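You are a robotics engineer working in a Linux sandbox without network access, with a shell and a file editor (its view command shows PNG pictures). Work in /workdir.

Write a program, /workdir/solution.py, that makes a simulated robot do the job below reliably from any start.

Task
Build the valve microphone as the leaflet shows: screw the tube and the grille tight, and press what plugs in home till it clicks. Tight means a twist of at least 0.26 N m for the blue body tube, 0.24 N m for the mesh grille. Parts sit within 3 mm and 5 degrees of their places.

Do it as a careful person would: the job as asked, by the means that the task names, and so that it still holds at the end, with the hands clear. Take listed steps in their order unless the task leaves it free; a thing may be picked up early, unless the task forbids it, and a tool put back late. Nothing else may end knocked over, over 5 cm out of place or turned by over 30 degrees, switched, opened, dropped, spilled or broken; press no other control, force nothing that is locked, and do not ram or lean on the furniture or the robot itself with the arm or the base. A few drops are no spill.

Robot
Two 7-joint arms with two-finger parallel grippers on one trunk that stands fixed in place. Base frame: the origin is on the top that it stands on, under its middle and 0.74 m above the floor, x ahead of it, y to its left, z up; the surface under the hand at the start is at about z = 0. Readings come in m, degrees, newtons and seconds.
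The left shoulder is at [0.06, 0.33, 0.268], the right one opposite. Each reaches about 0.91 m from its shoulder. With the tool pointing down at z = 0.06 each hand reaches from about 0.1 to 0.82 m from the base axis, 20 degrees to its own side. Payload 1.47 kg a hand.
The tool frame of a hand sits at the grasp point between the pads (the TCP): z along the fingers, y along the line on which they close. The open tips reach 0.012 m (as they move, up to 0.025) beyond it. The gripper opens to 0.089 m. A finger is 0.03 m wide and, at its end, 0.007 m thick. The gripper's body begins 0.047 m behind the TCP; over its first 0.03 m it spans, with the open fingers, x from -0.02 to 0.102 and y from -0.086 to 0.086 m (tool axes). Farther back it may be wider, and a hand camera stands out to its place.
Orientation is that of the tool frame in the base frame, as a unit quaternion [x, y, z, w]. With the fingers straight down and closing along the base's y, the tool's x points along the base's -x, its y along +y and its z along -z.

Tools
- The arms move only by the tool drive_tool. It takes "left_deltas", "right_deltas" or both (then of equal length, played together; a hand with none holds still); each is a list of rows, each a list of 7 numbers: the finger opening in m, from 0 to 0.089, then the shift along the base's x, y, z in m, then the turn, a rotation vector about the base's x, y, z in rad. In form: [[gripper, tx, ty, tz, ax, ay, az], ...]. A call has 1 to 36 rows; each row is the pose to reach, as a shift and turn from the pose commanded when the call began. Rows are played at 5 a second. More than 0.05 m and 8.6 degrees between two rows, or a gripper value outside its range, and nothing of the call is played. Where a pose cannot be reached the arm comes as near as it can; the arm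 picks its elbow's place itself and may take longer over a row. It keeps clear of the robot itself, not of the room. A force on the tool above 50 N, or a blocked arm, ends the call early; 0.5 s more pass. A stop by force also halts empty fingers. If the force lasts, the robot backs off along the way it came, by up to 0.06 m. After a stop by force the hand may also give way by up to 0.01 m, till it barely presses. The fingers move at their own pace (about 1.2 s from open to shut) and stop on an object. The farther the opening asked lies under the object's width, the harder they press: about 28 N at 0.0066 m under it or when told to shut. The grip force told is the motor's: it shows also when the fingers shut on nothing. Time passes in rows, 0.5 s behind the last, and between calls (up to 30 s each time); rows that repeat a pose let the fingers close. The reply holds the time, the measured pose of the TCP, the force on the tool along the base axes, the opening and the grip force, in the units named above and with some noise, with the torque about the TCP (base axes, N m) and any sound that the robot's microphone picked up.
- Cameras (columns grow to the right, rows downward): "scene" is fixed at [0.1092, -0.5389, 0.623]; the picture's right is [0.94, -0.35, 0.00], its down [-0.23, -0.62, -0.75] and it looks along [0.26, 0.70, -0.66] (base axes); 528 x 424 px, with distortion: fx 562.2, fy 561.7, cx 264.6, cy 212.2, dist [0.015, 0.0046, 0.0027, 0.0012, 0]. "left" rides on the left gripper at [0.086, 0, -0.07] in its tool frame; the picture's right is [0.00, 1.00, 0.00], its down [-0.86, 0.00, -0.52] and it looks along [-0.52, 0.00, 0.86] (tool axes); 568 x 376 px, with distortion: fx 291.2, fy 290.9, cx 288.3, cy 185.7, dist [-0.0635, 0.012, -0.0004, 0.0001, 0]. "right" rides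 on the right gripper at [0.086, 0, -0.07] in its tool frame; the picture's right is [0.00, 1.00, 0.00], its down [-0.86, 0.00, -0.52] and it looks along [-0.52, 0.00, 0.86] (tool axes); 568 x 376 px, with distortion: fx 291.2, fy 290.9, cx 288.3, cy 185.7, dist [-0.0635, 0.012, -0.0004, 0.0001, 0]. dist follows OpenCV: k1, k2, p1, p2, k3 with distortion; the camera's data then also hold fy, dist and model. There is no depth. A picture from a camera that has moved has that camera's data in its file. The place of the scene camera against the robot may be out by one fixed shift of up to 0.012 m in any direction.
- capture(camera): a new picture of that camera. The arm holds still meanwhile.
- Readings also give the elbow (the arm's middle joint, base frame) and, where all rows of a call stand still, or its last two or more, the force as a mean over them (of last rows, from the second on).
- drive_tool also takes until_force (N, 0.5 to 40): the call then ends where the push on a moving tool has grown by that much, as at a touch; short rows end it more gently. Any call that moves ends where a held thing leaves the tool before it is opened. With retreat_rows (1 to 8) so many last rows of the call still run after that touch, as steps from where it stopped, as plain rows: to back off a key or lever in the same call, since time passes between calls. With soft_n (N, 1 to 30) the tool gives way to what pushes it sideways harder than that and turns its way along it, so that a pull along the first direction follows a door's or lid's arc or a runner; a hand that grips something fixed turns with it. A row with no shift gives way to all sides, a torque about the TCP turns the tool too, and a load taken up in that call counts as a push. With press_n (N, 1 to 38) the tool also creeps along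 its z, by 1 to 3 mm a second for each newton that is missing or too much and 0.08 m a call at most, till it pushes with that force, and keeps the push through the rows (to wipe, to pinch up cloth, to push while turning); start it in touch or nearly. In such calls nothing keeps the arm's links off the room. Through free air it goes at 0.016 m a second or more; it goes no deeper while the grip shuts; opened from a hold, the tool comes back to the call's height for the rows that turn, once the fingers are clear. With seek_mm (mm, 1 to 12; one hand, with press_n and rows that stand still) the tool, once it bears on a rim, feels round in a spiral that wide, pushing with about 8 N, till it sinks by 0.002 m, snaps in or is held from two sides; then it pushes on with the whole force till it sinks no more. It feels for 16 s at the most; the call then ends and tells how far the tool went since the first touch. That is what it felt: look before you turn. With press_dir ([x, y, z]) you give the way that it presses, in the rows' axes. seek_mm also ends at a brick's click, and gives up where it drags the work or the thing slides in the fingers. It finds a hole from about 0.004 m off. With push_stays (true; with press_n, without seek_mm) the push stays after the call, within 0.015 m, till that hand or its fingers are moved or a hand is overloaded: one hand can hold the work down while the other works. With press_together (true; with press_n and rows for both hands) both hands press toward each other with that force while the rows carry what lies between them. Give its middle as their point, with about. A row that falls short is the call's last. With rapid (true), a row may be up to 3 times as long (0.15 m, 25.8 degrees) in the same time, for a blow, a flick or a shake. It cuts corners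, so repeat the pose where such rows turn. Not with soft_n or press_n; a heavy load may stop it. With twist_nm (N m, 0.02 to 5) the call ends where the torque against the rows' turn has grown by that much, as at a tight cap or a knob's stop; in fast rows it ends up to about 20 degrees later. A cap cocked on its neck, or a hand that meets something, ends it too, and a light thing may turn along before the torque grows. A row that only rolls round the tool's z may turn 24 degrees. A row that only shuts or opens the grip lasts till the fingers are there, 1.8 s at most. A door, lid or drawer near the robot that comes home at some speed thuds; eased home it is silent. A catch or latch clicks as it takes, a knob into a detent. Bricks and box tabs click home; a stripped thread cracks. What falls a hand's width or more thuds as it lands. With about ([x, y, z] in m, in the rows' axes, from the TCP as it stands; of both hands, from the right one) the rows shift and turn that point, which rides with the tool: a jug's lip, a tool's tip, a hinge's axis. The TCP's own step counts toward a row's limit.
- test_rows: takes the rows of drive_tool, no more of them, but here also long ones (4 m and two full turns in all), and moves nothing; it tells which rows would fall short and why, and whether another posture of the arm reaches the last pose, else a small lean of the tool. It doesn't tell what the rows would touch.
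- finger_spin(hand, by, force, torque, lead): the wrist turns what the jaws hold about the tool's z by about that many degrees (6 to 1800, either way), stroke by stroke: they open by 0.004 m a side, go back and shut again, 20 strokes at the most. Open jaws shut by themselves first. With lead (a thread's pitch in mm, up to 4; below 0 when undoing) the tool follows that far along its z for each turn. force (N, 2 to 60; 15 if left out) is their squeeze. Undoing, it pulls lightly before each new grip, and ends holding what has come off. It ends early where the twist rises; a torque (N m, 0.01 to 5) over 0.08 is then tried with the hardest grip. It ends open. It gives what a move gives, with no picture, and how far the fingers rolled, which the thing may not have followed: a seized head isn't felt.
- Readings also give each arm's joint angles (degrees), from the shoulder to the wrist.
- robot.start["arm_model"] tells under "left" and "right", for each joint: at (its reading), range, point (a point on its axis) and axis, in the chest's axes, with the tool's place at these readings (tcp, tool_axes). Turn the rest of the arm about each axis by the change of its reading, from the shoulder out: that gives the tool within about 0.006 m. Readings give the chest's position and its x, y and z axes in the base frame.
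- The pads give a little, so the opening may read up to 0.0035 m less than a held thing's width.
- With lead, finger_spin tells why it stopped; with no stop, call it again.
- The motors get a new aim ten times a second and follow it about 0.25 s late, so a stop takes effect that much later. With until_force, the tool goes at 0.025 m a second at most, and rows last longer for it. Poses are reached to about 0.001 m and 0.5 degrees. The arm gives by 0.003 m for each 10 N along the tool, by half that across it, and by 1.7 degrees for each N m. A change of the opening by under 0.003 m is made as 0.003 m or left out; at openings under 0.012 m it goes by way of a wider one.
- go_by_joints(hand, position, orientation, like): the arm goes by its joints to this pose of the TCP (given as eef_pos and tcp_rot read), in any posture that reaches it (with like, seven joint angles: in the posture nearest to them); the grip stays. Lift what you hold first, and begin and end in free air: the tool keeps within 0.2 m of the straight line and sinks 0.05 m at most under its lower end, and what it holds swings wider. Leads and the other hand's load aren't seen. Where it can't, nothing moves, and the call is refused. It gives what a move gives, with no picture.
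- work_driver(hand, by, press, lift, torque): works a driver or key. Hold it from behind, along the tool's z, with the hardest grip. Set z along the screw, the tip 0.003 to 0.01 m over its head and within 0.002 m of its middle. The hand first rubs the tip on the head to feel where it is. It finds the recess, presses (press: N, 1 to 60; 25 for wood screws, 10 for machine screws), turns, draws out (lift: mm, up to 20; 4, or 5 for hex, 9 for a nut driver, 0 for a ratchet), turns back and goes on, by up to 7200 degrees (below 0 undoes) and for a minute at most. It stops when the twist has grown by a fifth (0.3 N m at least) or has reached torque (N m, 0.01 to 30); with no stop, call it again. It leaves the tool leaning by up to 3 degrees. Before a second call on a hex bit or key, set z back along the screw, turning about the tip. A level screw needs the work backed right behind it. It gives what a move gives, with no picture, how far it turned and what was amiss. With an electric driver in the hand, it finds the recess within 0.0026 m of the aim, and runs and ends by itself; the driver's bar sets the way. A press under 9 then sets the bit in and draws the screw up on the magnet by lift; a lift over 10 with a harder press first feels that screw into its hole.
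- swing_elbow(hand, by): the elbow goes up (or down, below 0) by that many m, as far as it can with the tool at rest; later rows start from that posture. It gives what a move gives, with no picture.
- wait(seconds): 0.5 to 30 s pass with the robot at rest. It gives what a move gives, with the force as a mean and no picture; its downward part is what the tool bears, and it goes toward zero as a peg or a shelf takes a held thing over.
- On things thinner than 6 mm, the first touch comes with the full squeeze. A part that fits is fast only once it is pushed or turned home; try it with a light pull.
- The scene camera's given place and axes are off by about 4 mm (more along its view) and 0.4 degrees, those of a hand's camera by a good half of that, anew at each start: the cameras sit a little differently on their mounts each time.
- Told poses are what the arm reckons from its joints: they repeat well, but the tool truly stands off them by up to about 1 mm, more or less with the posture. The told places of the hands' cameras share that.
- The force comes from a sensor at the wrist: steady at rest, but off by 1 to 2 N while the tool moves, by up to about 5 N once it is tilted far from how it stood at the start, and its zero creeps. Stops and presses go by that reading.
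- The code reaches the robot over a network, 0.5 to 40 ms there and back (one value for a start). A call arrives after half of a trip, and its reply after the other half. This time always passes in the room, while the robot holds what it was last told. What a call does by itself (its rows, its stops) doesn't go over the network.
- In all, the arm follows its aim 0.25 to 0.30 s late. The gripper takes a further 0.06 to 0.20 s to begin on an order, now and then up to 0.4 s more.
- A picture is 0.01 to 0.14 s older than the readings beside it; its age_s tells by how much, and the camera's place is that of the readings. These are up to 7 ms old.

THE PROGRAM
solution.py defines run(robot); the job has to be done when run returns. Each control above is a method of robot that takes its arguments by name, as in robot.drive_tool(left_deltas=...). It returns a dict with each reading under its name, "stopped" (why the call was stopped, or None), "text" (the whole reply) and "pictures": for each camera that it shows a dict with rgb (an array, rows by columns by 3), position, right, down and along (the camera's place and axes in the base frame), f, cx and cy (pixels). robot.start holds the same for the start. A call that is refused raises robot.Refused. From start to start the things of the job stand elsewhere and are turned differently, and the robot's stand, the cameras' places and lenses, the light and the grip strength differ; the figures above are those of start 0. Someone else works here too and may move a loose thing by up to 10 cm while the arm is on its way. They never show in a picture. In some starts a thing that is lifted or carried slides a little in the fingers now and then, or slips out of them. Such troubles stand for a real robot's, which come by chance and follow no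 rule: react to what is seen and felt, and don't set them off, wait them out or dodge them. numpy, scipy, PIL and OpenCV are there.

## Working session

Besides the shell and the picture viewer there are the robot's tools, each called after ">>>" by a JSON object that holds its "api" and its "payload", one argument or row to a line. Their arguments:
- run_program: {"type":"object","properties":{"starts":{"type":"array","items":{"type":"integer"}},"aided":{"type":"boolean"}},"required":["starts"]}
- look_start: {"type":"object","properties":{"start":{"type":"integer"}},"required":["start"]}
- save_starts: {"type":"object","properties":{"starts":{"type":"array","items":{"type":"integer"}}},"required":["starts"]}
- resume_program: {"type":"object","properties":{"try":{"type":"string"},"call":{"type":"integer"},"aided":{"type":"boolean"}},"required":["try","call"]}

Start 0 reads:
time: 0.0
left_eef_pos: [0.3591, 0.5396, 0.3606]
left_tcp_rot: [0.0, 1.0, 0.0, 0.0]
left_force: [0.0, 0.0, 0.0]
left_torque: [0.0, 0.0, 0.0]
left_opening: 0.0887
left_finger_force: 0.1
left_joint angles: [-54.5, -22.5, 15.3, 116.4, 5.8, 85.4, 139.2]
left_elbow: [0.033, 0.2688, 0.5582]
right_eef_pos: [0.3853, 0.0698, 0.3273]
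right_tcp_rot: [0.0, 1.0, 0.0, 0.0]
right_force: [0.0, 0.0, 0.0]
right_torque: [0.0, 0.0, 0.0]
right_opening: 0.0887
right_finger_force: 0.0
right_joint angles: [46.6, 7.2, 4.6, 91.9, -0.6, 80.8, -128.7]
right_elbow: [0.118, -0.2628, 0.5519]
chest position: [0.0001, -0.0001, 0.268]
chest axes: [[1.0, 0.0, 0.0], [0.0, 1.0, 0.0], [0.0, 0.0, 1.0]]
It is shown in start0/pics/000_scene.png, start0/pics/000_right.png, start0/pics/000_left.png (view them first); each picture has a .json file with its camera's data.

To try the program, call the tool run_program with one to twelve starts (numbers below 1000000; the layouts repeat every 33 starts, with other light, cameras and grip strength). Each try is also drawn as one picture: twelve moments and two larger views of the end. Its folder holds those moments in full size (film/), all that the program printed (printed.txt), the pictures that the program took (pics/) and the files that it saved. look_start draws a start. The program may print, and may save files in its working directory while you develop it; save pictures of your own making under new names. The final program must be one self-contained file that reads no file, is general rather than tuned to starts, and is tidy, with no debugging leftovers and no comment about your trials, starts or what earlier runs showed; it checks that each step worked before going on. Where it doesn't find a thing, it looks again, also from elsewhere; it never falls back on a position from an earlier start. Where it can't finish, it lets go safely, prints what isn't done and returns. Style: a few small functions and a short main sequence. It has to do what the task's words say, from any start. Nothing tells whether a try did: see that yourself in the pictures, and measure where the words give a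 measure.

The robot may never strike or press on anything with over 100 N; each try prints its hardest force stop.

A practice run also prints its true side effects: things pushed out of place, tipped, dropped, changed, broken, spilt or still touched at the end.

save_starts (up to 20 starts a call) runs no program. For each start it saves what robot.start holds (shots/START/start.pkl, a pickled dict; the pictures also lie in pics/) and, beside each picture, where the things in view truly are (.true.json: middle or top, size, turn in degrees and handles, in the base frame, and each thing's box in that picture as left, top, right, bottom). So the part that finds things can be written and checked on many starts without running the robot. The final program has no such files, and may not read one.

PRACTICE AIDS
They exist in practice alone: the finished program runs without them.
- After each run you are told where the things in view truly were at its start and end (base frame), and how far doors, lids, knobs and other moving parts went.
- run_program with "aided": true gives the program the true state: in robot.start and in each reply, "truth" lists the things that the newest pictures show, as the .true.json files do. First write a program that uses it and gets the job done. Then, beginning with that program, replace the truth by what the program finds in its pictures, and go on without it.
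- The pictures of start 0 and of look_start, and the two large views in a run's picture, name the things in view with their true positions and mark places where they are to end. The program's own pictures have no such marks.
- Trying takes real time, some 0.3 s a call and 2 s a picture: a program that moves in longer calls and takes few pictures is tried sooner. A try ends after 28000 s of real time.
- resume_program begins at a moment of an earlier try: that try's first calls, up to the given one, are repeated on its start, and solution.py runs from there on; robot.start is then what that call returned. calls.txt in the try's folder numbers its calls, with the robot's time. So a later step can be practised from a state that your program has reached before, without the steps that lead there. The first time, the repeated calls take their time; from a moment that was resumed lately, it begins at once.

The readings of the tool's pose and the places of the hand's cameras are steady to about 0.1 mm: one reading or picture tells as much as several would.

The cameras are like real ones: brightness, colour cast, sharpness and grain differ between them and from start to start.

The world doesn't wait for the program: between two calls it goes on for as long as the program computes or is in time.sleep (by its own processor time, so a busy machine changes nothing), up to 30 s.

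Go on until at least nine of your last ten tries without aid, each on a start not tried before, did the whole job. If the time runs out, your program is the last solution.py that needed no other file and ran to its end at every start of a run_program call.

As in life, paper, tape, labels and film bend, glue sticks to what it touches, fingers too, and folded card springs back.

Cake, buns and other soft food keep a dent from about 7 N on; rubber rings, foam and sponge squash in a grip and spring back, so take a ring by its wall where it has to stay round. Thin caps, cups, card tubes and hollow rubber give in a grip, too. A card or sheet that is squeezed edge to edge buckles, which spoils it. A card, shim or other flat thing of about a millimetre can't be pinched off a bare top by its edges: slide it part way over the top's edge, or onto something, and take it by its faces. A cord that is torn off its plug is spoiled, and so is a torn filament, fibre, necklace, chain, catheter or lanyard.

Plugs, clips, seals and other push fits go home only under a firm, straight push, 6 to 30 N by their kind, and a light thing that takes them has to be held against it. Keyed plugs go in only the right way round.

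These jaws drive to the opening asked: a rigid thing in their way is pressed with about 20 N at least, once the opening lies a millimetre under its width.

```bash
cd /workdir; ls -laR . | head -50; cat start0/pics/*.json; nproc; free -g; python3 -c "import cv2, scipy, numpy; print(cv2.__version__, scipy.__version__, numpy.__version__)"; python3 --version
```

```text
.:
total 16
drwxr-xr-x  4 agent agent 4096 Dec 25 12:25 .
drwxr-xr-x 22 root  root  4096 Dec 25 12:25 ..
drwxr-xr-x  2 agent agent 4096 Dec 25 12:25 pics
drwxr-xr-x  3 agent agent 4096 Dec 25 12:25 start0

./pics:
total 8
drwxr-xr-x 2 agent agent 4096 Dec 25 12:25 .
drwxr-xr-x 4 agent agent 4096 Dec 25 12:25 ..

./start0:
total 12
drwxr-xr-x 3 agent agent 4096 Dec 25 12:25 .
drwxr-xr-x 4 agent agent 4096 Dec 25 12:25 ..
drwxr-xr-x 2 agent agent 4096 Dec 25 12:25 pics

./start0/pics:
total 968
drwxr-xr-x 2 agent agent   4096 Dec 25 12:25 .
drwxr-xr-x 3 agent agent   4096 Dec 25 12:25 ..
-rw-r--r-- 1 agent agent    272 Jan  1  1970 000_left.json
-rw-r--r-- 1 agent agent 290780 Jan  1  1970 000_left.png
-rw-r--r-- 1 agent agent    270 Jan  1  1970 000_right.json
-rw-r--r-- 1 agent agent 296008 Jan  1  1970 000_right.png
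-rw-r--r-- 1 agent agent    274 Jan  1  1970 000_scene.json
-rw-r--r-- 1 agent agent 378636 Jan  1  1970 000_scene.png
{"position": [0.2746, 0.5401, 0.4317], "right": [0.0002, 1.0, 0.001], "down": [0.8565, -0.0007, 0.5162], "along": [0.5162, 0.0008, -0.8564], "f": 291.2, "cx": 288.3, "cy": 185.7, "fy": 290.9, "dist": [-0.0635, 0.012, -0.0004, 0.0001, 0], "model": "radial", "age_s": 0.025}{"position": [0.2995, 0.0704, 0.3984], "right": [0.0, 1.0, 0.0014], "down": [0.8562, -0.0007, 0.5167], "along": [0.5167, 0.0011, -0.8562], "f": 291.2, "cx": 288.3, "cy": 185.7, "fy": 290.9, "dist": [-0.0635, 0.012, -0.0004, 0.0001, 0], "model": "radial", "age_s": 0.029}{"position": [0.1092, -0.5389, 0.623], "right": [0.9363, -0.3513, 0.0], "down": [-0.2325, -0.6196, -0.7497], "along": [0.2634, 0.7019, -0.6617], "f": 562.2, "cx": 264.6, "cy": 212.2, "fy": 561.7, "dist": [0.015, 0.0046, 0.0027, 0.0012, 0], "model": "radial", "age_s": 0.095}2
               total        used        free      shared  buff/cache   available
Mem:               3           0           3           0           0           3
Swap:              0           0           0
4.12.0 1.16.1 2.3.5
Python 3.13.15
```

View /workdir/start0/pics/000_scene.png

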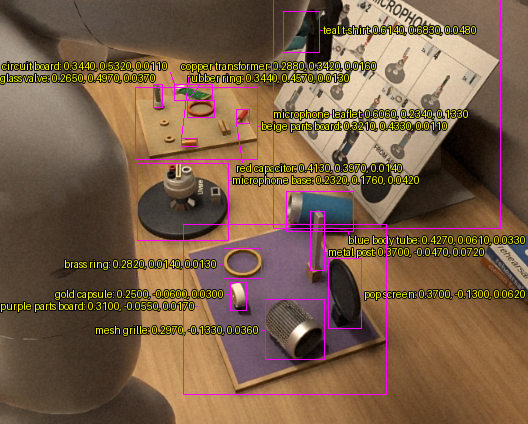

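View /workdir/start0/pics/000_right.png

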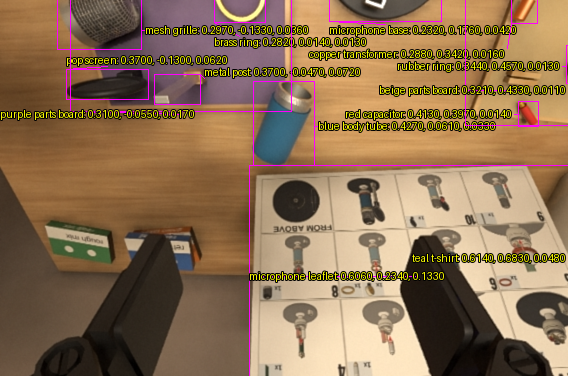

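View /workdir/start0/pics/000_left.png

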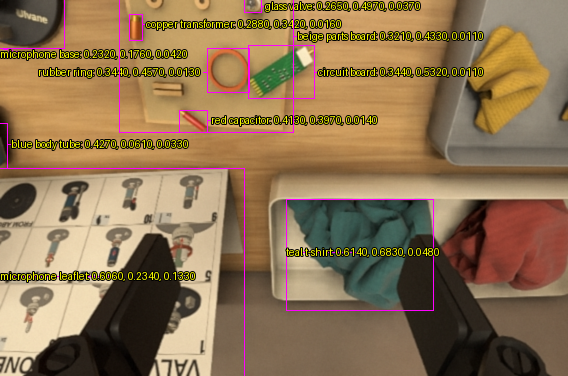

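>>> {"api": "save_starts", "payload": {
  "starts": [0,1,2,3,4,5,6,7,8,9,10,11,12,13,14,15,16,17,18,19]
}}

```text
shots/0: start.pkl, pics/000_scene.true.json, pics/000_right.true.json, pics/000_left.true.json
shots/1: start.pkl, pics/000_scene.true.json, pics/000_right.true.json, pics/000_left.true.json
shots/2: start.pkl, pics/000_scene.true.json, pics/000_right.true.json, pics/000_left.true.json
shots/3: start.pkl, pics/000_scene.true.json, pics/000_right.true.json, pics/000_left.true.json
shots/4: start.pkl, pics/000_scene.true.json, pics/000_right.true.json, pics/000_left.true.json
shots/5: start.pkl, pics/000_scene.true.json, pics/000_right.true.json, pics/000_left.true.json
shots/6: start.pkl, pics/000_scene.true.json, pics/000_right.true.json, pics/000_left.true.json
shots/7: start.pkl, pics/000_scene.true.json, pics/000_right.true.json, pics/000_left.true.json
shots/8: start.pkl, pics/000_scene.true.json, pics/000_right.true.json, pics/000_left.true.json
shots/9: start.pkl, pics/000_scene.true.json, pics/000_right.true.json, pics/000_left.true.json
shots/10: start.pkl, pics/000_scene.true.json, pics/000_right.true.json, pics/000_left.true.json
shots/11: start.pkl, pics/000_scene.true.json, pics/000_right.true.json, pics/000_left.true.json
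shots/12: start.pkl, pics/000_scene.true.json, pics/000_right.true.json, pics/000_left.true.json
shots/13: start.pkl, pics/000_scene.true.json, pics/000_right.true.json, pics/000_left.true.json
shots/14: start.pkl, pics/000_scene.true.json, pics/000_right.true.json, pics/000_left.true.json
shots/15: start.pkl, pics/000_scene.true.json, pics/000_right.true.json, pics/000_left.true.json
shots/16: start.pkl, pics/000_scene.true.json, pics/000_right.true.json, pics/000_left.true.json
shots/17: start.pkl, pics/000_scene.true.json, pics/000_right.true.json, pics/000_left.true.json
shots/18: start.pkl, pics/000_scene.true.json, pics/000_right.true.json, pics/000_left.true.json
shots/19: start.pkl, pics/000_scene.true.json, pics/000_right.true.json, pics/000_left.true.json
```

>>> {"api": "save_starts", "payload": {
  "starts": [20,21,22,23,24,25,26,27,28,29,30,31,32,33,34,35,36,37,38,39]
}}

```text
shots/20: start.pkl, pics/000_scene.true.json, pics/000_right.true.json, pics/000_left.true.json
shots/21: start.pkl, pics/000_scene.true.json, pics/000_right.true.json, pics/000_left.true.json
shots/22: start.pkl, pics/000_scene.true.json, pics/000_right.true.json, pics/000_left.true.json
shots/23: start.pkl, pics/000_scene.true.json, pics/000_right.true.json, pics/000_left.true.json
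shots/24: start.pkl, pics/000_scene.true.json, pics/000_right.true.json, pics/000_left.true.json
shots/25: start.pkl, pics/000_scene.true.json, pics/000_right.true.json, pics/000_left.true.json
shots/26: start.pkl, pics/000_scene.true.json, pics/000_right.true.json, pics/000_left.true.json
shots/27: start.pkl, pics/000_scene.true.json, pics/000_right.true.json, pics/000_left.true.json
shots/28: start.pkl, pics/000_scene.true.json, pics/000_right.true.json, pics/000_left.true.json
shots/29: start.pkl, pics/000_scene.true.json, pics/000_right.true.json, pics/000_left.true.json
shots/30: start.pkl, pics/000_scene.true.json, pics/000_right.true.json, pics/000_left.true.json
shots/31: start.pkl, pics/000_scene.true.json, pics/000_right.true.json, pics/000_left.true.json
shots/32: start.pkl, pics/000_scene.true.json, pics/000_right.true.json, pics/000_left.true.json
shots/33: start.pkl, pics/000_scene.true.json, pics/000_right.true.json, pics/000_left.true.json
shots/34: start.pkl, pics/000_scene.true.json, pics/000_right.true.json, pics/000_left.true.json
shots/35: start.pkl, pics/000_scene.true.json, pics/000_right.true.json, pics/000_left.true.json
shots/36: start.pkl, pics/000_scene.true.json, pics/000_right.true.json, pics/000_left.true.json
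shots/37: start.pkl, pics/000_scene.true.json, pics/000_right.true.json, pics/000_left.true.json
shots/38: start.pkl, pics/000_scene.true.json, pics/000_right.true.json, pics/000_left.true.json
shots/39: start.pkl, pics/000_scene.true.json, pics/000_right.true.json, pics/000_left.true.json
```

```bash
cd /workdir; ls -R shots/0; cat shots/0/pics/*.true.json; python3 -c "
import pickle
d=pickle.load(open('shots/0/start.pkl','rb'))
for k,v in d.items():
    if k=='pictures':
        for c,p in v.items(): print(c,{a:(b if a!='rgb' else b.shape) for a,b in p.items()})
    else: print(k,v)
"
```

```text
shots/0:
pics
start.pkl

shots/0/pics:
000_left.json
000_left.png
000_left.true.json
000_right.json
000_right.png
000_right.true.json
000_scene.json
000_scene.png
000_scene.true.json
{"time_s": 0.0, "things": [{"name": "microphone base", "centre": [0.232, 0.176, 0.042], "size": [0.15, 0.15, 0.084], "yaw": 75.0, "tilt": 0, "foot_top_z": [0.0, 0.084], "box": [-2, -9, 64, 48]}, {"name": "rubber ring", "centre": [0.344, 0.457, 0.013], "size": [0.055, 0.055, 0.007], "yaw": 27.0, "tilt": 0, "foot_top_z": [0.009, 0.016], "box": [207, 48, 249, 92]}, {"name": "brass ring", "centre": [0.282, 0.014, 0.013], "size": [0.056, 0.056, 0.007], "yaw": 2.0, "tilt": 0, "foot_top_z": [0.009, 0.016]}, {"name": "copper transformer", "centre": [0.288, 0.342, 0.016], "size": [0.014, 0.014, 0.029], "yaw": 74.0, "tilt": 90, "foot_top_z": [0.008, 0.024], "box": [129, 14, 142, 40]}, {"name": "red capacitor", "centre": [0.413, 0.397, 0.014], "size": [0.011, 0.011, 0.043], "yaw": 138.0, "tilt": 90, "foot_top_z": [0.008, 0.021], "box": [179, 110, 207, 132]}, {"name": "glass valve", "centre": [0.265, 0.497, 0.037], "size": [0.016, 0.016, 0.056], "yaw": -94.0, "tilt": 0, "foot_top_z": [0.009, 0.065], "box":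 [244, -5, 261, 12]}, {"name": "circuit board", "centre": [0.344, 0.532, 0.011], "size": [0.03, 0.012, 0.096], "yaw": -149.0, "tilt": 96, "foot_top_z": [-0.001, 0.022], "box": [248, 45, 314, 98]}, {"name": "blue body tube", "centre": [0.427, 0.061, 0.033], "size": [0.052, 0.052, 0.096], "yaw": -21.0, "tilt": 81, "foot_top_z": [0.0, 0.067], "box": [-5, 123, 7, 168]}, {"name": "gold capsule", "centre": [0.25, -0.06, 0.03], "size": [0.032, 0.012, 0.041], "yaw": -90.0, "tilt": 0, "foot_top_z": [0.009, 0.05]}, {"name": "mesh grille", "centre": [0.297, -0.133, 0.036], "size": [0.054, 0.054, 0.066], "yaw": 119.0, "tilt": 90, "foot_top_z": [0.009, 0.063]}, {"name": "metal post", "centre": [0.37, -0.047, 0.072], "size": [0.014, 0.008, 0.125], "yaw": -90.0, "tilt": 0, "foot_top_z": [0.009, 0.134]}, {"name": "pop screen", "centre": [0.37, -0.13, 0.062], "size": [0.082, 0.015, 0.105], "yaw": -90.0, "tilt": 0, "foot_top_z": [0.009, 0.114]}, {"name": "purple parts board", "centre": [0.31, -0.055, 0.017], "size": [0.25, 0.21, 0.033], "yaw": -90.0, "tilt": 0, "foot_top_z": [0.0, 0.033]}, {"name": "microphone leaflet", "centre": [0.606, 0.234, 0.133], "size": [0.42, 0.193, 0.265], "yaw": -87.0, "tilt": 0, "foot_top_z": [0.0, 0.265], "box": [-5, 168, 244, 385]}, {"name": "beige parts board", "centre": [0.321, 0.433, 0.011], "size": [0.21, 0.21, 0.021], "yaw": -94.0, "tilt": 0, "foot_top_z": [0.0, 0.021], "box": [119, -15, 293, 132]}, {"name": "teal t-shirt", "centre": [0.614, 0.683, 0.048], "corners": [[0.549, 0.535, 0.011], [0.698, 0.582, 0.006], [0.677, 0.758, 0.065], [0.523, 0.754, 0.007]], "top_z": 0.148, "own_corners": [[0.52, 0.674, 0.008], [0.624, 0.702, 0.006], [0.533, 0.554, 0.016], [0.545, 0.742, 0.005]], "lies_open": 0.12, "neck": [0.724, 0.65, 0.009], "box": [286, 199, 433, 310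]}]}{"time_s": 0.0, "things": [{"name": "microphone base", "centre": [0.232, 0.176, 0.042], "size": [0.15, 0.15, 0.084], "yaw": 75.0, "tilt": 0, "foot_top_z": [0.0, 0.084], "box": [329, -14, 441, 21]}, {"name": "rubber ring", "centre": [0.344, 0.457, 0.013], "size": [0.055, 0.055, 0.007], "yaw": 27.0, "tilt": 0, "foot_top_z": [0.009, 0.016], "box": [566, 45, 580, 83]}, {"name": "brass ring", "centre": [0.282, 0.014, 0.013], "size": [0.056, 0.056, 0.007], "yaw": 2.0, "tilt": 0, "foot_top_z": [0.009, 0.016], "box": [214, -14, 265, 22]}, {"name": "copper transformer", "centre": [0.288, 0.342, 0.016], "size": [0.014, 0.014, 0.029], "yaw": 74.0, "tilt": 90, "foot_top_z": [0.008, 0.024], "box": [511, -9, 537, 23]}, {"name": "red capacitor", "centre": [0.413, 0.397, 0.014], "size": [0.011, 0.011, 0.043], "yaw": 138.0, "tilt": 90, "foot_top_z": [0.008, 0.021], "box": [518, 101, 538, 126]}, {"name": "glass valve", "centre": [0.265, 0.497, 0.037], "size": [0.016, 0.016, 0.056], "yaw": -94.0, "tilt": 0, "foot_top_z": [0.009, 0.065]}, {"name": "circuit board", "centre": [0.344, 0.532, 0.011], "size": [0.03, 0.012, 0.096], "yaw": -149.0, "tilt": 96, "foot_top_z": [-0.001, 0.022]}, {"name": "blue body tube", "centre": [0.427, 0.061, 0.033], "size": [0.052, 0.052, 0.096], "yaw": -21.0, "tilt": 81, "foot_top_z": [0.0, 0.067], "box": [253, 81, 314, 165]}, {"name": "gold capsule", "centre": [0.25, -0.06, 0.03], "size": [0.032, 0.012, 0.041], "yaw": -90.0, "tilt": 0, "foot_top_z": [0.009, 0.05]}, {"name": "mesh grille", "centre": [0.297, -0.133, 0.036], "size": [0.054, 0.054, 0.066], "yaw": 119.0, "tilt": 90, "foot_top_z": [0.009, 0.063], "box": [57, -12, 141, 49]}, {"name": "metal post", "centre": [0.37, -0.047, 0.072], "size": [0.014, 0.008, 0.125], "yaw": -90.0, "tilt": 0, "foot_top_z":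 [0.009, 0.134], "box": [154, 74, 200, 104]}, {"name": "pop screen", "centre": [0.37, -0.13, 0.062], "size": [0.082, 0.015, 0.105], "yaw": -90.0, "tilt": 0, "foot_top_z": [0.009, 0.114], "box": [66, 69, 148, 99]}, {"name": "purple parts board", "centre": [0.31, -0.055, 0.017], "size": [0.25, 0.21, 0.033], "yaw": -90.0, "tilt": 0, "foot_top_z": [0.0, 0.033], "box": [70, -15, 291, 111]}, {"name": "microphone leaflet", "centre": [0.606, 0.234, 0.133], "size": [0.42, 0.193, 0.265], "yaw": -87.0, "tilt": 0, "foot_top_z": [0.0, 0.265], "box": [249, 165, 582, 385]}, {"name": "beige parts board", "centre": [0.321, 0.433, 0.011], "size": [0.21, 0.21, 0.021], "yaw": -94.0, "tilt": 0, "foot_top_z": [0.0, 0.021], "box": [465, -11, 581, 125]}, {"name": "teal t-shirt", "centre": [0.614, 0.683, 0.048], "corners": [[0.549, 0.535, 0.011], [0.698, 0.582, 0.006], [0.677, 0.758, 0.065], [0.523, 0.754, 0.007]], "top_z": 0.148, "own_corners": [[0.52, 0.674, 0.008], [0.624, 0.702, 0.006], [0.533, 0.554, 0.016], [0.545, 0.742, 0.005]], "lies_open": 0.12, "neck": [0.724, 0.65, 0.009], "box": [568, 237, 581, 274]}]}{"time_s": 0.0, "things": [{"name": "microphone base", "centre": [0.232, 0.176, 0.042], "size": [0.15, 0.15, 0.084], "yaw": 75.0, "tilt": 0, "foot_top_z": [0.0, 0.084], "box": [137, 163, 228, 240]}, {"name": "rubber ring", "centre": [0.344, 0.457, 0.013], "size": [0.055, 0.055, 0.007], "yaw": 27.0, "tilt": 0, "foot_top_z": [0.009, 0.016], "box": [187, 100, 214, 117]}, {"name": "brass ring", "centre": [0.282, 0.014, 0.013], "size": [0.056, 0.056, 0.007], "yaw": 2.0, "tilt": 0, "foot_top_z": [0.009, 0.016], "box": [223, 248, 261, 278]}, {"name": "copper transformer", "centre": [0.288, 0.342, 0.016], "size": [0.014, 0.014, 0.029], "yaw": 74.0, "tilt": 90, "foot_top_z": [0.008, 0.024], "box":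 [181, 138, 197, 146]}, {"name": "red capacitor", "centre": [0.413, 0.397, 0.014], "size": [0.011, 0.011, 0.043], "yaw": 138.0, "tilt": 90, "foot_top_z": [0.008, 0.021], "box": [236, 109, 249, 123]}, {"name": "glass valve", "centre": [0.265, 0.497, 0.037], "size": [0.016, 0.016, 0.056], "yaw": -94.0, "tilt": 0, "foot_top_z": [0.009, 0.065], "box": [153, 84, 162, 107]}, {"name": "circuit board", "centre": [0.344, 0.532, 0.011], "size": [0.03, 0.012, 0.096], "yaw": -149.0, "tilt": 96, "foot_top_z": [-0.001, 0.022], "box": [174, 84, 212, 100]}, {"name": "blue body tube", "centre": [0.427, 0.061, 0.033], "size": [0.052, 0.052, 0.096], "yaw": -21.0, "tilt": 81, "foot_top_z": [0.0, 0.067], "box": [286, 191, 353, 231]}, {"name": "gold capsule", "centre": [0.25, -0.06, 0.03], "size": [0.032, 0.012, 0.041], "yaw": -90.0, "tilt": 0, "foot_top_z": [0.009, 0.05], "box": [230, 282, 246, 310]}, {"name": "mesh grille", "centre": [0.297, -0.133, 0.036], "size": [0.054, 0.054, 0.066], "yaw": 119.0, "tilt": 90, "foot_top_z": [0.009, 0.063], "box": [265, 299, 324, 359]}, {"name": "metal post", "centre": [0.37, -0.047, 0.072], "size": [0.014, 0.008, 0.125], "yaw": -90.0, "tilt": 0, "foot_top_z": [0.009, 0.134], "box": [310, 211, 324, 270]}, {"name": "pop screen", "centre": [0.37, -0.13, 0.062], "size": [0.082, 0.015, 0.105], "yaw": -90.0, "tilt": 0, "foot_top_z": [0.009, 0.114], "box": [328, 258, 361, 328]}, {"name": "purple parts board", "centre": [0.31, -0.055, 0.017], "size": [0.25, 0.21, 0.033], "yaw": -90.0, "tilt": 0, "foot_top_z": [0.0, 0.033], "box": [183, 224, 386, 394]}, {"name": "microphone leaflet", "centre": [0.606, 0.234, 0.133], "size": [0.42, 0.193, 0.265], "yaw": -87.0, "tilt": 0, "foot_top_z": [0.0, 0.265], "box": [273, -1, 500, 228]}, {"name": "beige parts board", "centre":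 [0.321, 0.433, 0.011], "size": [0.21, 0.21, 0.021], "yaw": -94.0, "tilt": 0, "foot_top_z": [0.0, 0.021], "box": [135, 87, 257, 159]}, {"name": "teal t-shirt", "centre": [0.614, 0.683, 0.048], "corners": [[0.549, 0.535, 0.011], [0.698, 0.582, 0.006], [0.677, 0.758, 0.065], [0.523, 0.754, 0.007]], "top_z": 0.148, "own_corners": [[0.52, 0.674, 0.008], [0.624, 0.702, 0.006], [0.533, 0.554, 0.016], [0.545, 0.742, 0.005]], "lies_open": 0.12, "neck": [0.724, 0.65, 0.009], "box": [283, 11, 319, 52]}]}stopped None
text time: 0.0
left_eef_pos: [0.3591, 0.5396, 0.3606]
left_tcp_rot: [0.0, 1.0, 0.0, 0.0]
left_force: [0.0, 0.0, 0.0]
left_torque: [0.0, 0.0, 0.0]
left_opening: 0.0887
left_finger_force: 0.1
left_joint angles: [-54.5, -22.5, 15.3, 116.4, 5.8, 85.4, 139.2]
left_elbow: [0.033, 0.2688, 0.5582]
right_eef_pos: [0.3853, 0.0698, 0.3273]
right_tcp_rot: [0.0, 1.0, 0.0, 0.0]
right_force: [0.0, 0.0, 0.0]
right_torque: [0.0, 0.0, 0.0]
right_opening: 0.0887
right_finger_force: 0.0
right_joint angles: [46.6, 7.2, 4.6, 91.9, -0.6, 80.8, -128.7]
right_elbow: [0.118, -0.2628, 0.5519]
chest position: [0.0001, -0.0001, 0.268]
chest axes: [[1.0, 0.0, 0.0], [0.0, 1.0, 0.0], [0.0, 0.0, 1.0]]
time 0.0
left_eef_pos [0.3591, 0.5396, 0.3606]
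left_tcp_rot [0.0, 1.0, 0.0, 0.0]
left_force [0.0, 0.0, 0.0]
left_torque [0.0, 0.0, 0.0]
left_opening 0.0887
left_finger_force 0.1
left_joint angles [-54.5, -22.5, 15.3, 116.4, 5.8, 85.4, 139.2]
left_elbow [0.033, 0.2688, 0.5582]
right_eef_pos [0.3853, 0.0698, 0.3273]
right_tcp_rot [0.0, 1.0, 0.0, 0.0]
right_force [0.0, 0.0, 0.0]
right_torque [0.0, 0.0, 0.0]
right_opening 0.0887
right_finger_force 0.0
right_joint angles [46.6, 7.2, 4.6, 91.9, -0.6, 80.8, -128.7]
right_elbow [0.118, -0.2628, 0.5519]
chest position [0.0001, -0.0001, 0.268]
chest axes [[1.0, 0.0, 0.0], [0.0, 1.0, 0.0], [0.0, 0.0, 1.0]]
scene {'position': array([ 0.1092, -0.5389,  0.623 ]), 'right': array([ 0.9363, -0.3513,  0.    ]), 'down': array([-0.2325, -0.6196, -0.7497]), 'along': array([ 0.2634,  0.7019, -0.6617]), 'f': 562.2, 'cx': 264.6, 'cy': 212.2, 'fy': 561.7, 'dist': array([0.015 , 0.0046, 0.0027, 0.0012, 0.    ]), 'model': 'radial', 'age_s': 0.095, 'rgb': (424, 528, 3)}
right {'position': array([0.2995, 0.0704, 0.3984]), 'right': array([0.    , 1.    , 0.0014]), 'down': array([ 8.562e-01, -7.000e-04,  5.167e-01]), 'along': array([ 0.5167,  0.0011, -0.8562]), 'f': 291.2, 'cx': 288.3, 'cy': 185.7, 'fy': 290.9, 'dist': array([-0.0635,  0.012 , -0.0004,  0.0001,  0.    ]), 'model': 'radial', 'age_s': 0.029, 'rgb': (376, 568, 3)}
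left {'position': array([0.2746, 0.5401, 0.4317]), 'right': array([2.e-04, 1.e+00, 1.e-03]), 'down': array([ 8.565e-01, -7.000e-04,  5.162e-01]), 'along': array([ 5.162e-01,  8.000e-04, -8.564e-01]), 'f': 291.2, 'cx': 288.3, 'cy': 185.7, 'fy': 290.9, 'dist': array([-0.0635,  0.012 , -0.0004,  0.0001,  0.    ]), 'model': 'radial', 'age_s': 0.025, 'rgb': (376, 568, 3)}
arm_model {'left': {'at': [-54.48, -22.49, 15.31, 116.42, 5.79, 85.38, 139.22], 'range': [[-175.0, 175.0], [-116.0, 118.0], [-175.0, 175.0], [-3.0, 181.0], [-175.0, 175.0], [-95.0, 178.0], [-175.0, 175.0]], 'point': [[0.06, 0.33, 0.0], [0.06, 0.33, 0.0], [-0.0051, 0.2388, 0.2707], [0.0333, 0.2688, 0.2901], [0.3018, 0.4898, 0.3393], [0.3018, 0.4898, 0.3393], [0.3593, 0.5395, 0.2423]], 'axis': [[0.0, 0.0, -1.0], [-0.814, 0.5809, 0.0], [0.2222, 0.3114, -0.9239], [-0.6434, 0.7589, 0.101], [-0.7549, -0.6508, 0.0807], [-0.6529, 0.7574, 0.0005], [0.0004, -0.0002, 1.0]], 'slides': [False, False, False, False, False, False, False], 'tcp': [0.3592, 0.5395, 0.0925], 'tool_axes': [[-1.0, 0.0004, 0.0004], [0.0004, 1.0, 0.0002], [-0.0004, 0.0002, -1.0]]}, 'right': {'at': [46.64, 7.25, 4.57, 91.91, -0.57, 80.83, -128.69], 'range': [[-175.0, 175.0], [-116.0, 118.0], [-175.0, 175.0], [-3.0, 181.0], [-175.0, 175.0], [-95.0, 178.0], [-175.0, 175.0]], 'point': [[0.06, -0.33, 0.0], [0.06, -0.33, 0.0], [0.0854, -0.3031, 0.2907], [0.118, -0.2625, 0.2841], [0.3379, 0.0104, 0.3062], [0.3379, 0.0104, 0.3062], [0.3854, 0.0697, 0.2093]], 'axis': [[0.0, 0.0, 1.0], [-0.7271, 0.6866, 0.0], [0.0866, 0.0917, 0.992], [-0.7791, 0.6269, 0.0101], [0.6177, 0.7702, -0.1588], [-0.7801, 0.6257, 0.0002], [0.0002, 0.0007, -1.0]], 'slides': [False, False, False, False, False, False, False], 'tcp': [0.3855, 0.0698, 0.0595], 'tool_axes': [[-1.0, 0.0007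, -0.0002], [0.0007, 1.0, 0.0007], [0.0002, 0.0007, -1.0]]}}
```

```bash
cd /workdir; mkdir -p v; cat > mont.py <<'E'
import sys, cv2, numpy as np
def mont(files, out, cols=3, scale=1.0, labels=None):
    ims=[cv2.imread(f) if isinstance(f,str) else f for f in files]
    ims=[cv2.resize(i,None,fx=scale,fy=scale,interpolation=cv2.INTER_CUBIC) for i in ims]
    h=max(i.shape[0] for i in ims); w=max(i.shape[1] for i in ims)
    rows=(len(ims)+cols-1)//cols
    M=np.zeros((rows*h,cols*w,3),np.uint8)
    for k,i in enumerate(ims):
        i=i.copy()
        l=labels[k] if labels else (files[k][-32:] if isinstance(files[k],str) else str(k))
        cv2.putText(i,l,(3,14),0,0.45,(0,0,0),3);cv2.putText(i,l,(3,14),0,0.45,(0,255,255),1)
        M[k//cols*h:k//cols*h+i.shape[0],k%cols*w:k%cols*w+i.shape[1]]=i
    cv2.imwrite(out,M)
if __name__=='__main__':
    mont(sys.argv[4:],sys.argv[1],int(sys.argv[2]),float(sys.argv[3]))
E
python3 mont.py v/a.png 4 0.9 $(for i in 0 1 2 3 4 5 6 7 8 9 10 11; do echo shots/$i/pics/000_scene.png; done)
python3 mont.py v/b.png 1 3 shots/0/pics/000_scene.png
python3 - <<'E'
import json,pickle
for s in range(40):
    d={}
    for c in ['scene','left','right']:
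        for t in json.load(open(f'shots/{s}/pics/000_{c}.true.json'))['things']: d[t['name']]=t
    st=pickle.load(open(f'shots/{s}/start.pkl','rb'))
    if s<4:
        print(s, st['left_eef_pos'], st['right_eef_pos'], st['pictures']['scene']['position'])
        for n,t in d.items(): print('   ',n,t['centre'],t.get('size'),t.get('yaw'),t.get('tilt'))
E
```

```text
0 [0.3591, 0.5396, 0.3606] [0.3853, 0.0698, 0.3273] [ 0.1092 -0.5389  0.623 ]
    microphone base [0.232, 0.176, 0.042] [0.15, 0.15, 0.084] 75.0 0
    rubber ring [0.344, 0.457, 0.013] [0.055, 0.055, 0.007] 27.0 0
    brass ring [0.282, 0.014, 0.013] [0.056, 0.056, 0.007] 2.0 0
    copper transformer [0.288, 0.342, 0.016] [0.014, 0.014, 0.029] 74.0 90
    red capacitor [0.413, 0.397, 0.014] [0.011, 0.011, 0.043] 138.0 90
    glass valve [0.265, 0.497, 0.037] [0.016, 0.016, 0.056] -94.0 0
    circuit board [0.344, 0.532, 0.011] [0.03, 0.012, 0.096] -149.0 96
    blue body tube [0.427, 0.061, 0.033] [0.052, 0.052, 0.096] -21.0 81
    gold capsule [0.25, -0.06, 0.03] [0.032, 0.012, 0.041] -90.0 0
    mesh grille [0.297, -0.133, 0.036] [0.054, 0.054, 0.066] 119.0 90
    metal post [0.37, -0.047, 0.072] [0.014, 0.008, 0.125] -90.0 0
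    pop screen [0.37, -0.13, 0.062] [0.082, 0.015, 0.105] -90.0 0
    purple parts board [0.31, -0.055, 0.017] [0.25, 0.21, 0.033] -90.0 0
    microphone leaflet [0.606, 0.234, 0.133] [0.42, 0.193, 0.265] -87.0 0
    beige parts board [0.321, 0.433, 0.011] [0.21, 0.21, 0.021] -94.0 0
    teal t-shirt [0.614, 0.683, 0.048] None None None
1 [0.39, 0.2486, 0.3483] [0.4501, -0.1079, 0.2551] [0.0199 0.1005 1.0514]
    microphone base [0.364, 0.062, 0.042] [0.15, 0.15, 0.084] 3.0 0
    rubber ring [0.421, 0.279, 0.011] [0.055, 0.055, 0.007] 2.0 16
    brass ring [0.259, -0.096, 0.013] [0.056, 0.056, 0.007] -95.0 0
    copper transformer [0.297, 0.257, 0.016] [0.014, 0.014, 0.029] 121.0 90
    red capacitor [0.405, 0.218, 0.014] [0.011, 0.011, 0.043] -60.0 90
    glass valve [0.258, 0.415, 0.008] [0.016, 0.016, 0.056] 124.0 90
    circuit board [0.336, 0.173, 0.009] [0.03, 0.012, 0.096] 63.0 93
    blue body tube [0.437, -0.121, 0.031] [0.052, 0.052, 0.096] -74.0 100
    gold capsule [0.323, -0.201, 0.015] [0.032, 0.012, 0.041] -178.0 90
    mesh grille [0.332, -0.382, 0.027] [0.054, 0.054, 0.066] -60.0 90
    metal post [0.37, -0.197, 0.072] [0.014, 0.008, 0.125] -90.0 0
    pop screen [0.37, -0.28, 0.062] [0.082, 0.015, 0.105] -90.0 0
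    microphone leaflet [0.598, -0.003, 0.133] [0.42, 0.193, 0.265] -91.0 0
    purple parts board [0.31, -0.205, 0.017] [0.25, 0.21, 0.033] -90.0 0
    beige parts board [0.31, 0.285, 0.011] [0.21, 0.21, 0.021] -90.0 0
    cassette case [0.663, -0.304, 0.026] [0.109, 0.07, 0.017] -93.0 0
2 [0.3897, 0.5087, 0.2763] [0.462, 0.0099, 0.2771] [ 0.0608 -0.0376  1.0655]
    microphone base [0.27, 0.225, 0.042] [0.15, 0.15, 0.084] 172.0 0
    rubber ring [0.426, 0.534, 0.009] [0.055, 0.055, 0.007] 96.0 12
    brass ring [0.272, 0.026, 0.013] [0.056, 0.056, 0.007] 146.0 0
    copper transformer [0.368, 0.523, 0.016] [0.014, 0.014, 0.029] -155.0 90
    red capacitor [0.424, 0.433, 0.012] [0.011, 0.011, 0.043] -26.0 108
    glass valve [0.27, 0.57, 0.008] [0.016, 0.016, 0.056] -168.0 90
    circuit board [0.291, 0.425, 0.013] [0.03, 0.012, 0.096] 127.0 86
    blue body tube [0.354, 0.027, 0.035] [0.052, 0.052, 0.096] -104.0 90
    gold capsule [0.342, -0.149, 0.015] [0.032, 0.012, 0.041] 135.0 90
    mesh grille [0.358, -0.227, 0.027] [0.054, 0.054, 0.066] 47.0 90
    metal post [0.374, -0.049, 0.072] [0.014, 0.008, 0.125] -88.0 0
    pop screen [0.377, -0.132, 0.062] [0.082, 0.015, 0.105] -88.0 0
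    beige parts board [0.31, 0.435, 0.011] [0.21, 0.21, 0.021] -90.0 0
    purple parts board [0.314, -0.059, 0.017] [0.25, 0.21, 0.033] -88.0 0
    microphone leaflet [0.597, 0.231, 0.133] [0.42, 0.193, 0.265] -89.0 0
    cassette case [0.663, -0.154, 0.026] [0.109, 0.07, 0.017] -93.0 0
3 [0.3803, 0.0932, 0.3054] [0.3374, -0.1995, 0.3452] [-0.0703 -0.1027  1.0513]
    microphone base [0.224, -0.049, 0.042] [0.15, 0.15, 0.084] -34.0 0
    rubber ring [0.328, 0.199, 0.013] [0.055, 0.055, 0.007] -90.0 0
    brass ring [0.254, -0.203, 0.013] [0.056, 0.056, 0.007] -90.0 0
    copper transformer [0.457, 0.247, 0.007] [0.014, 0.014, 0.029] 158.0 90
    red capacitor [0.234, 0.107, 0.014] [0.011, 0.011, 0.043] -113.0 90
    glass valve [0.261, 0.341, 0.008] [0.016, 0.016, 0.056] -98.0 90
    circuit board [0.424, 0.14, 0.009] [0.03, 0.012, 0.096] 176.0 88
    blue body tube [0.393, -0.061, 0.026] [0.052, 0.052, 0.096] -130.0 90
    gold capsule [0.272, -0.336, 0.015] [0.032, 0.012, 0.041] 123.0 90
    mesh grille [0.271, -0.496, 0.027] [0.054, 0.054, 0.066] -102.0 90
    metal post [0.37, -0.297, 0.072] [0.014, 0.008, 0.125] -90.0 0
    pop screen [0.37, -0.38, 0.062] [0.082, 0.015, 0.105] -90.0 0
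    microphone leaflet [0.596, 0.016, 0.133] [0.42, 0.193, 0.265] -88.0 0
    beige parts board [0.31, 0.185, 0.011] [0.21, 0.21, 0.021] -90.0 0
    purple parts board [0.31, -0.305, 0.017] [0.25, 0.21, 0.033] -90.0 0
```

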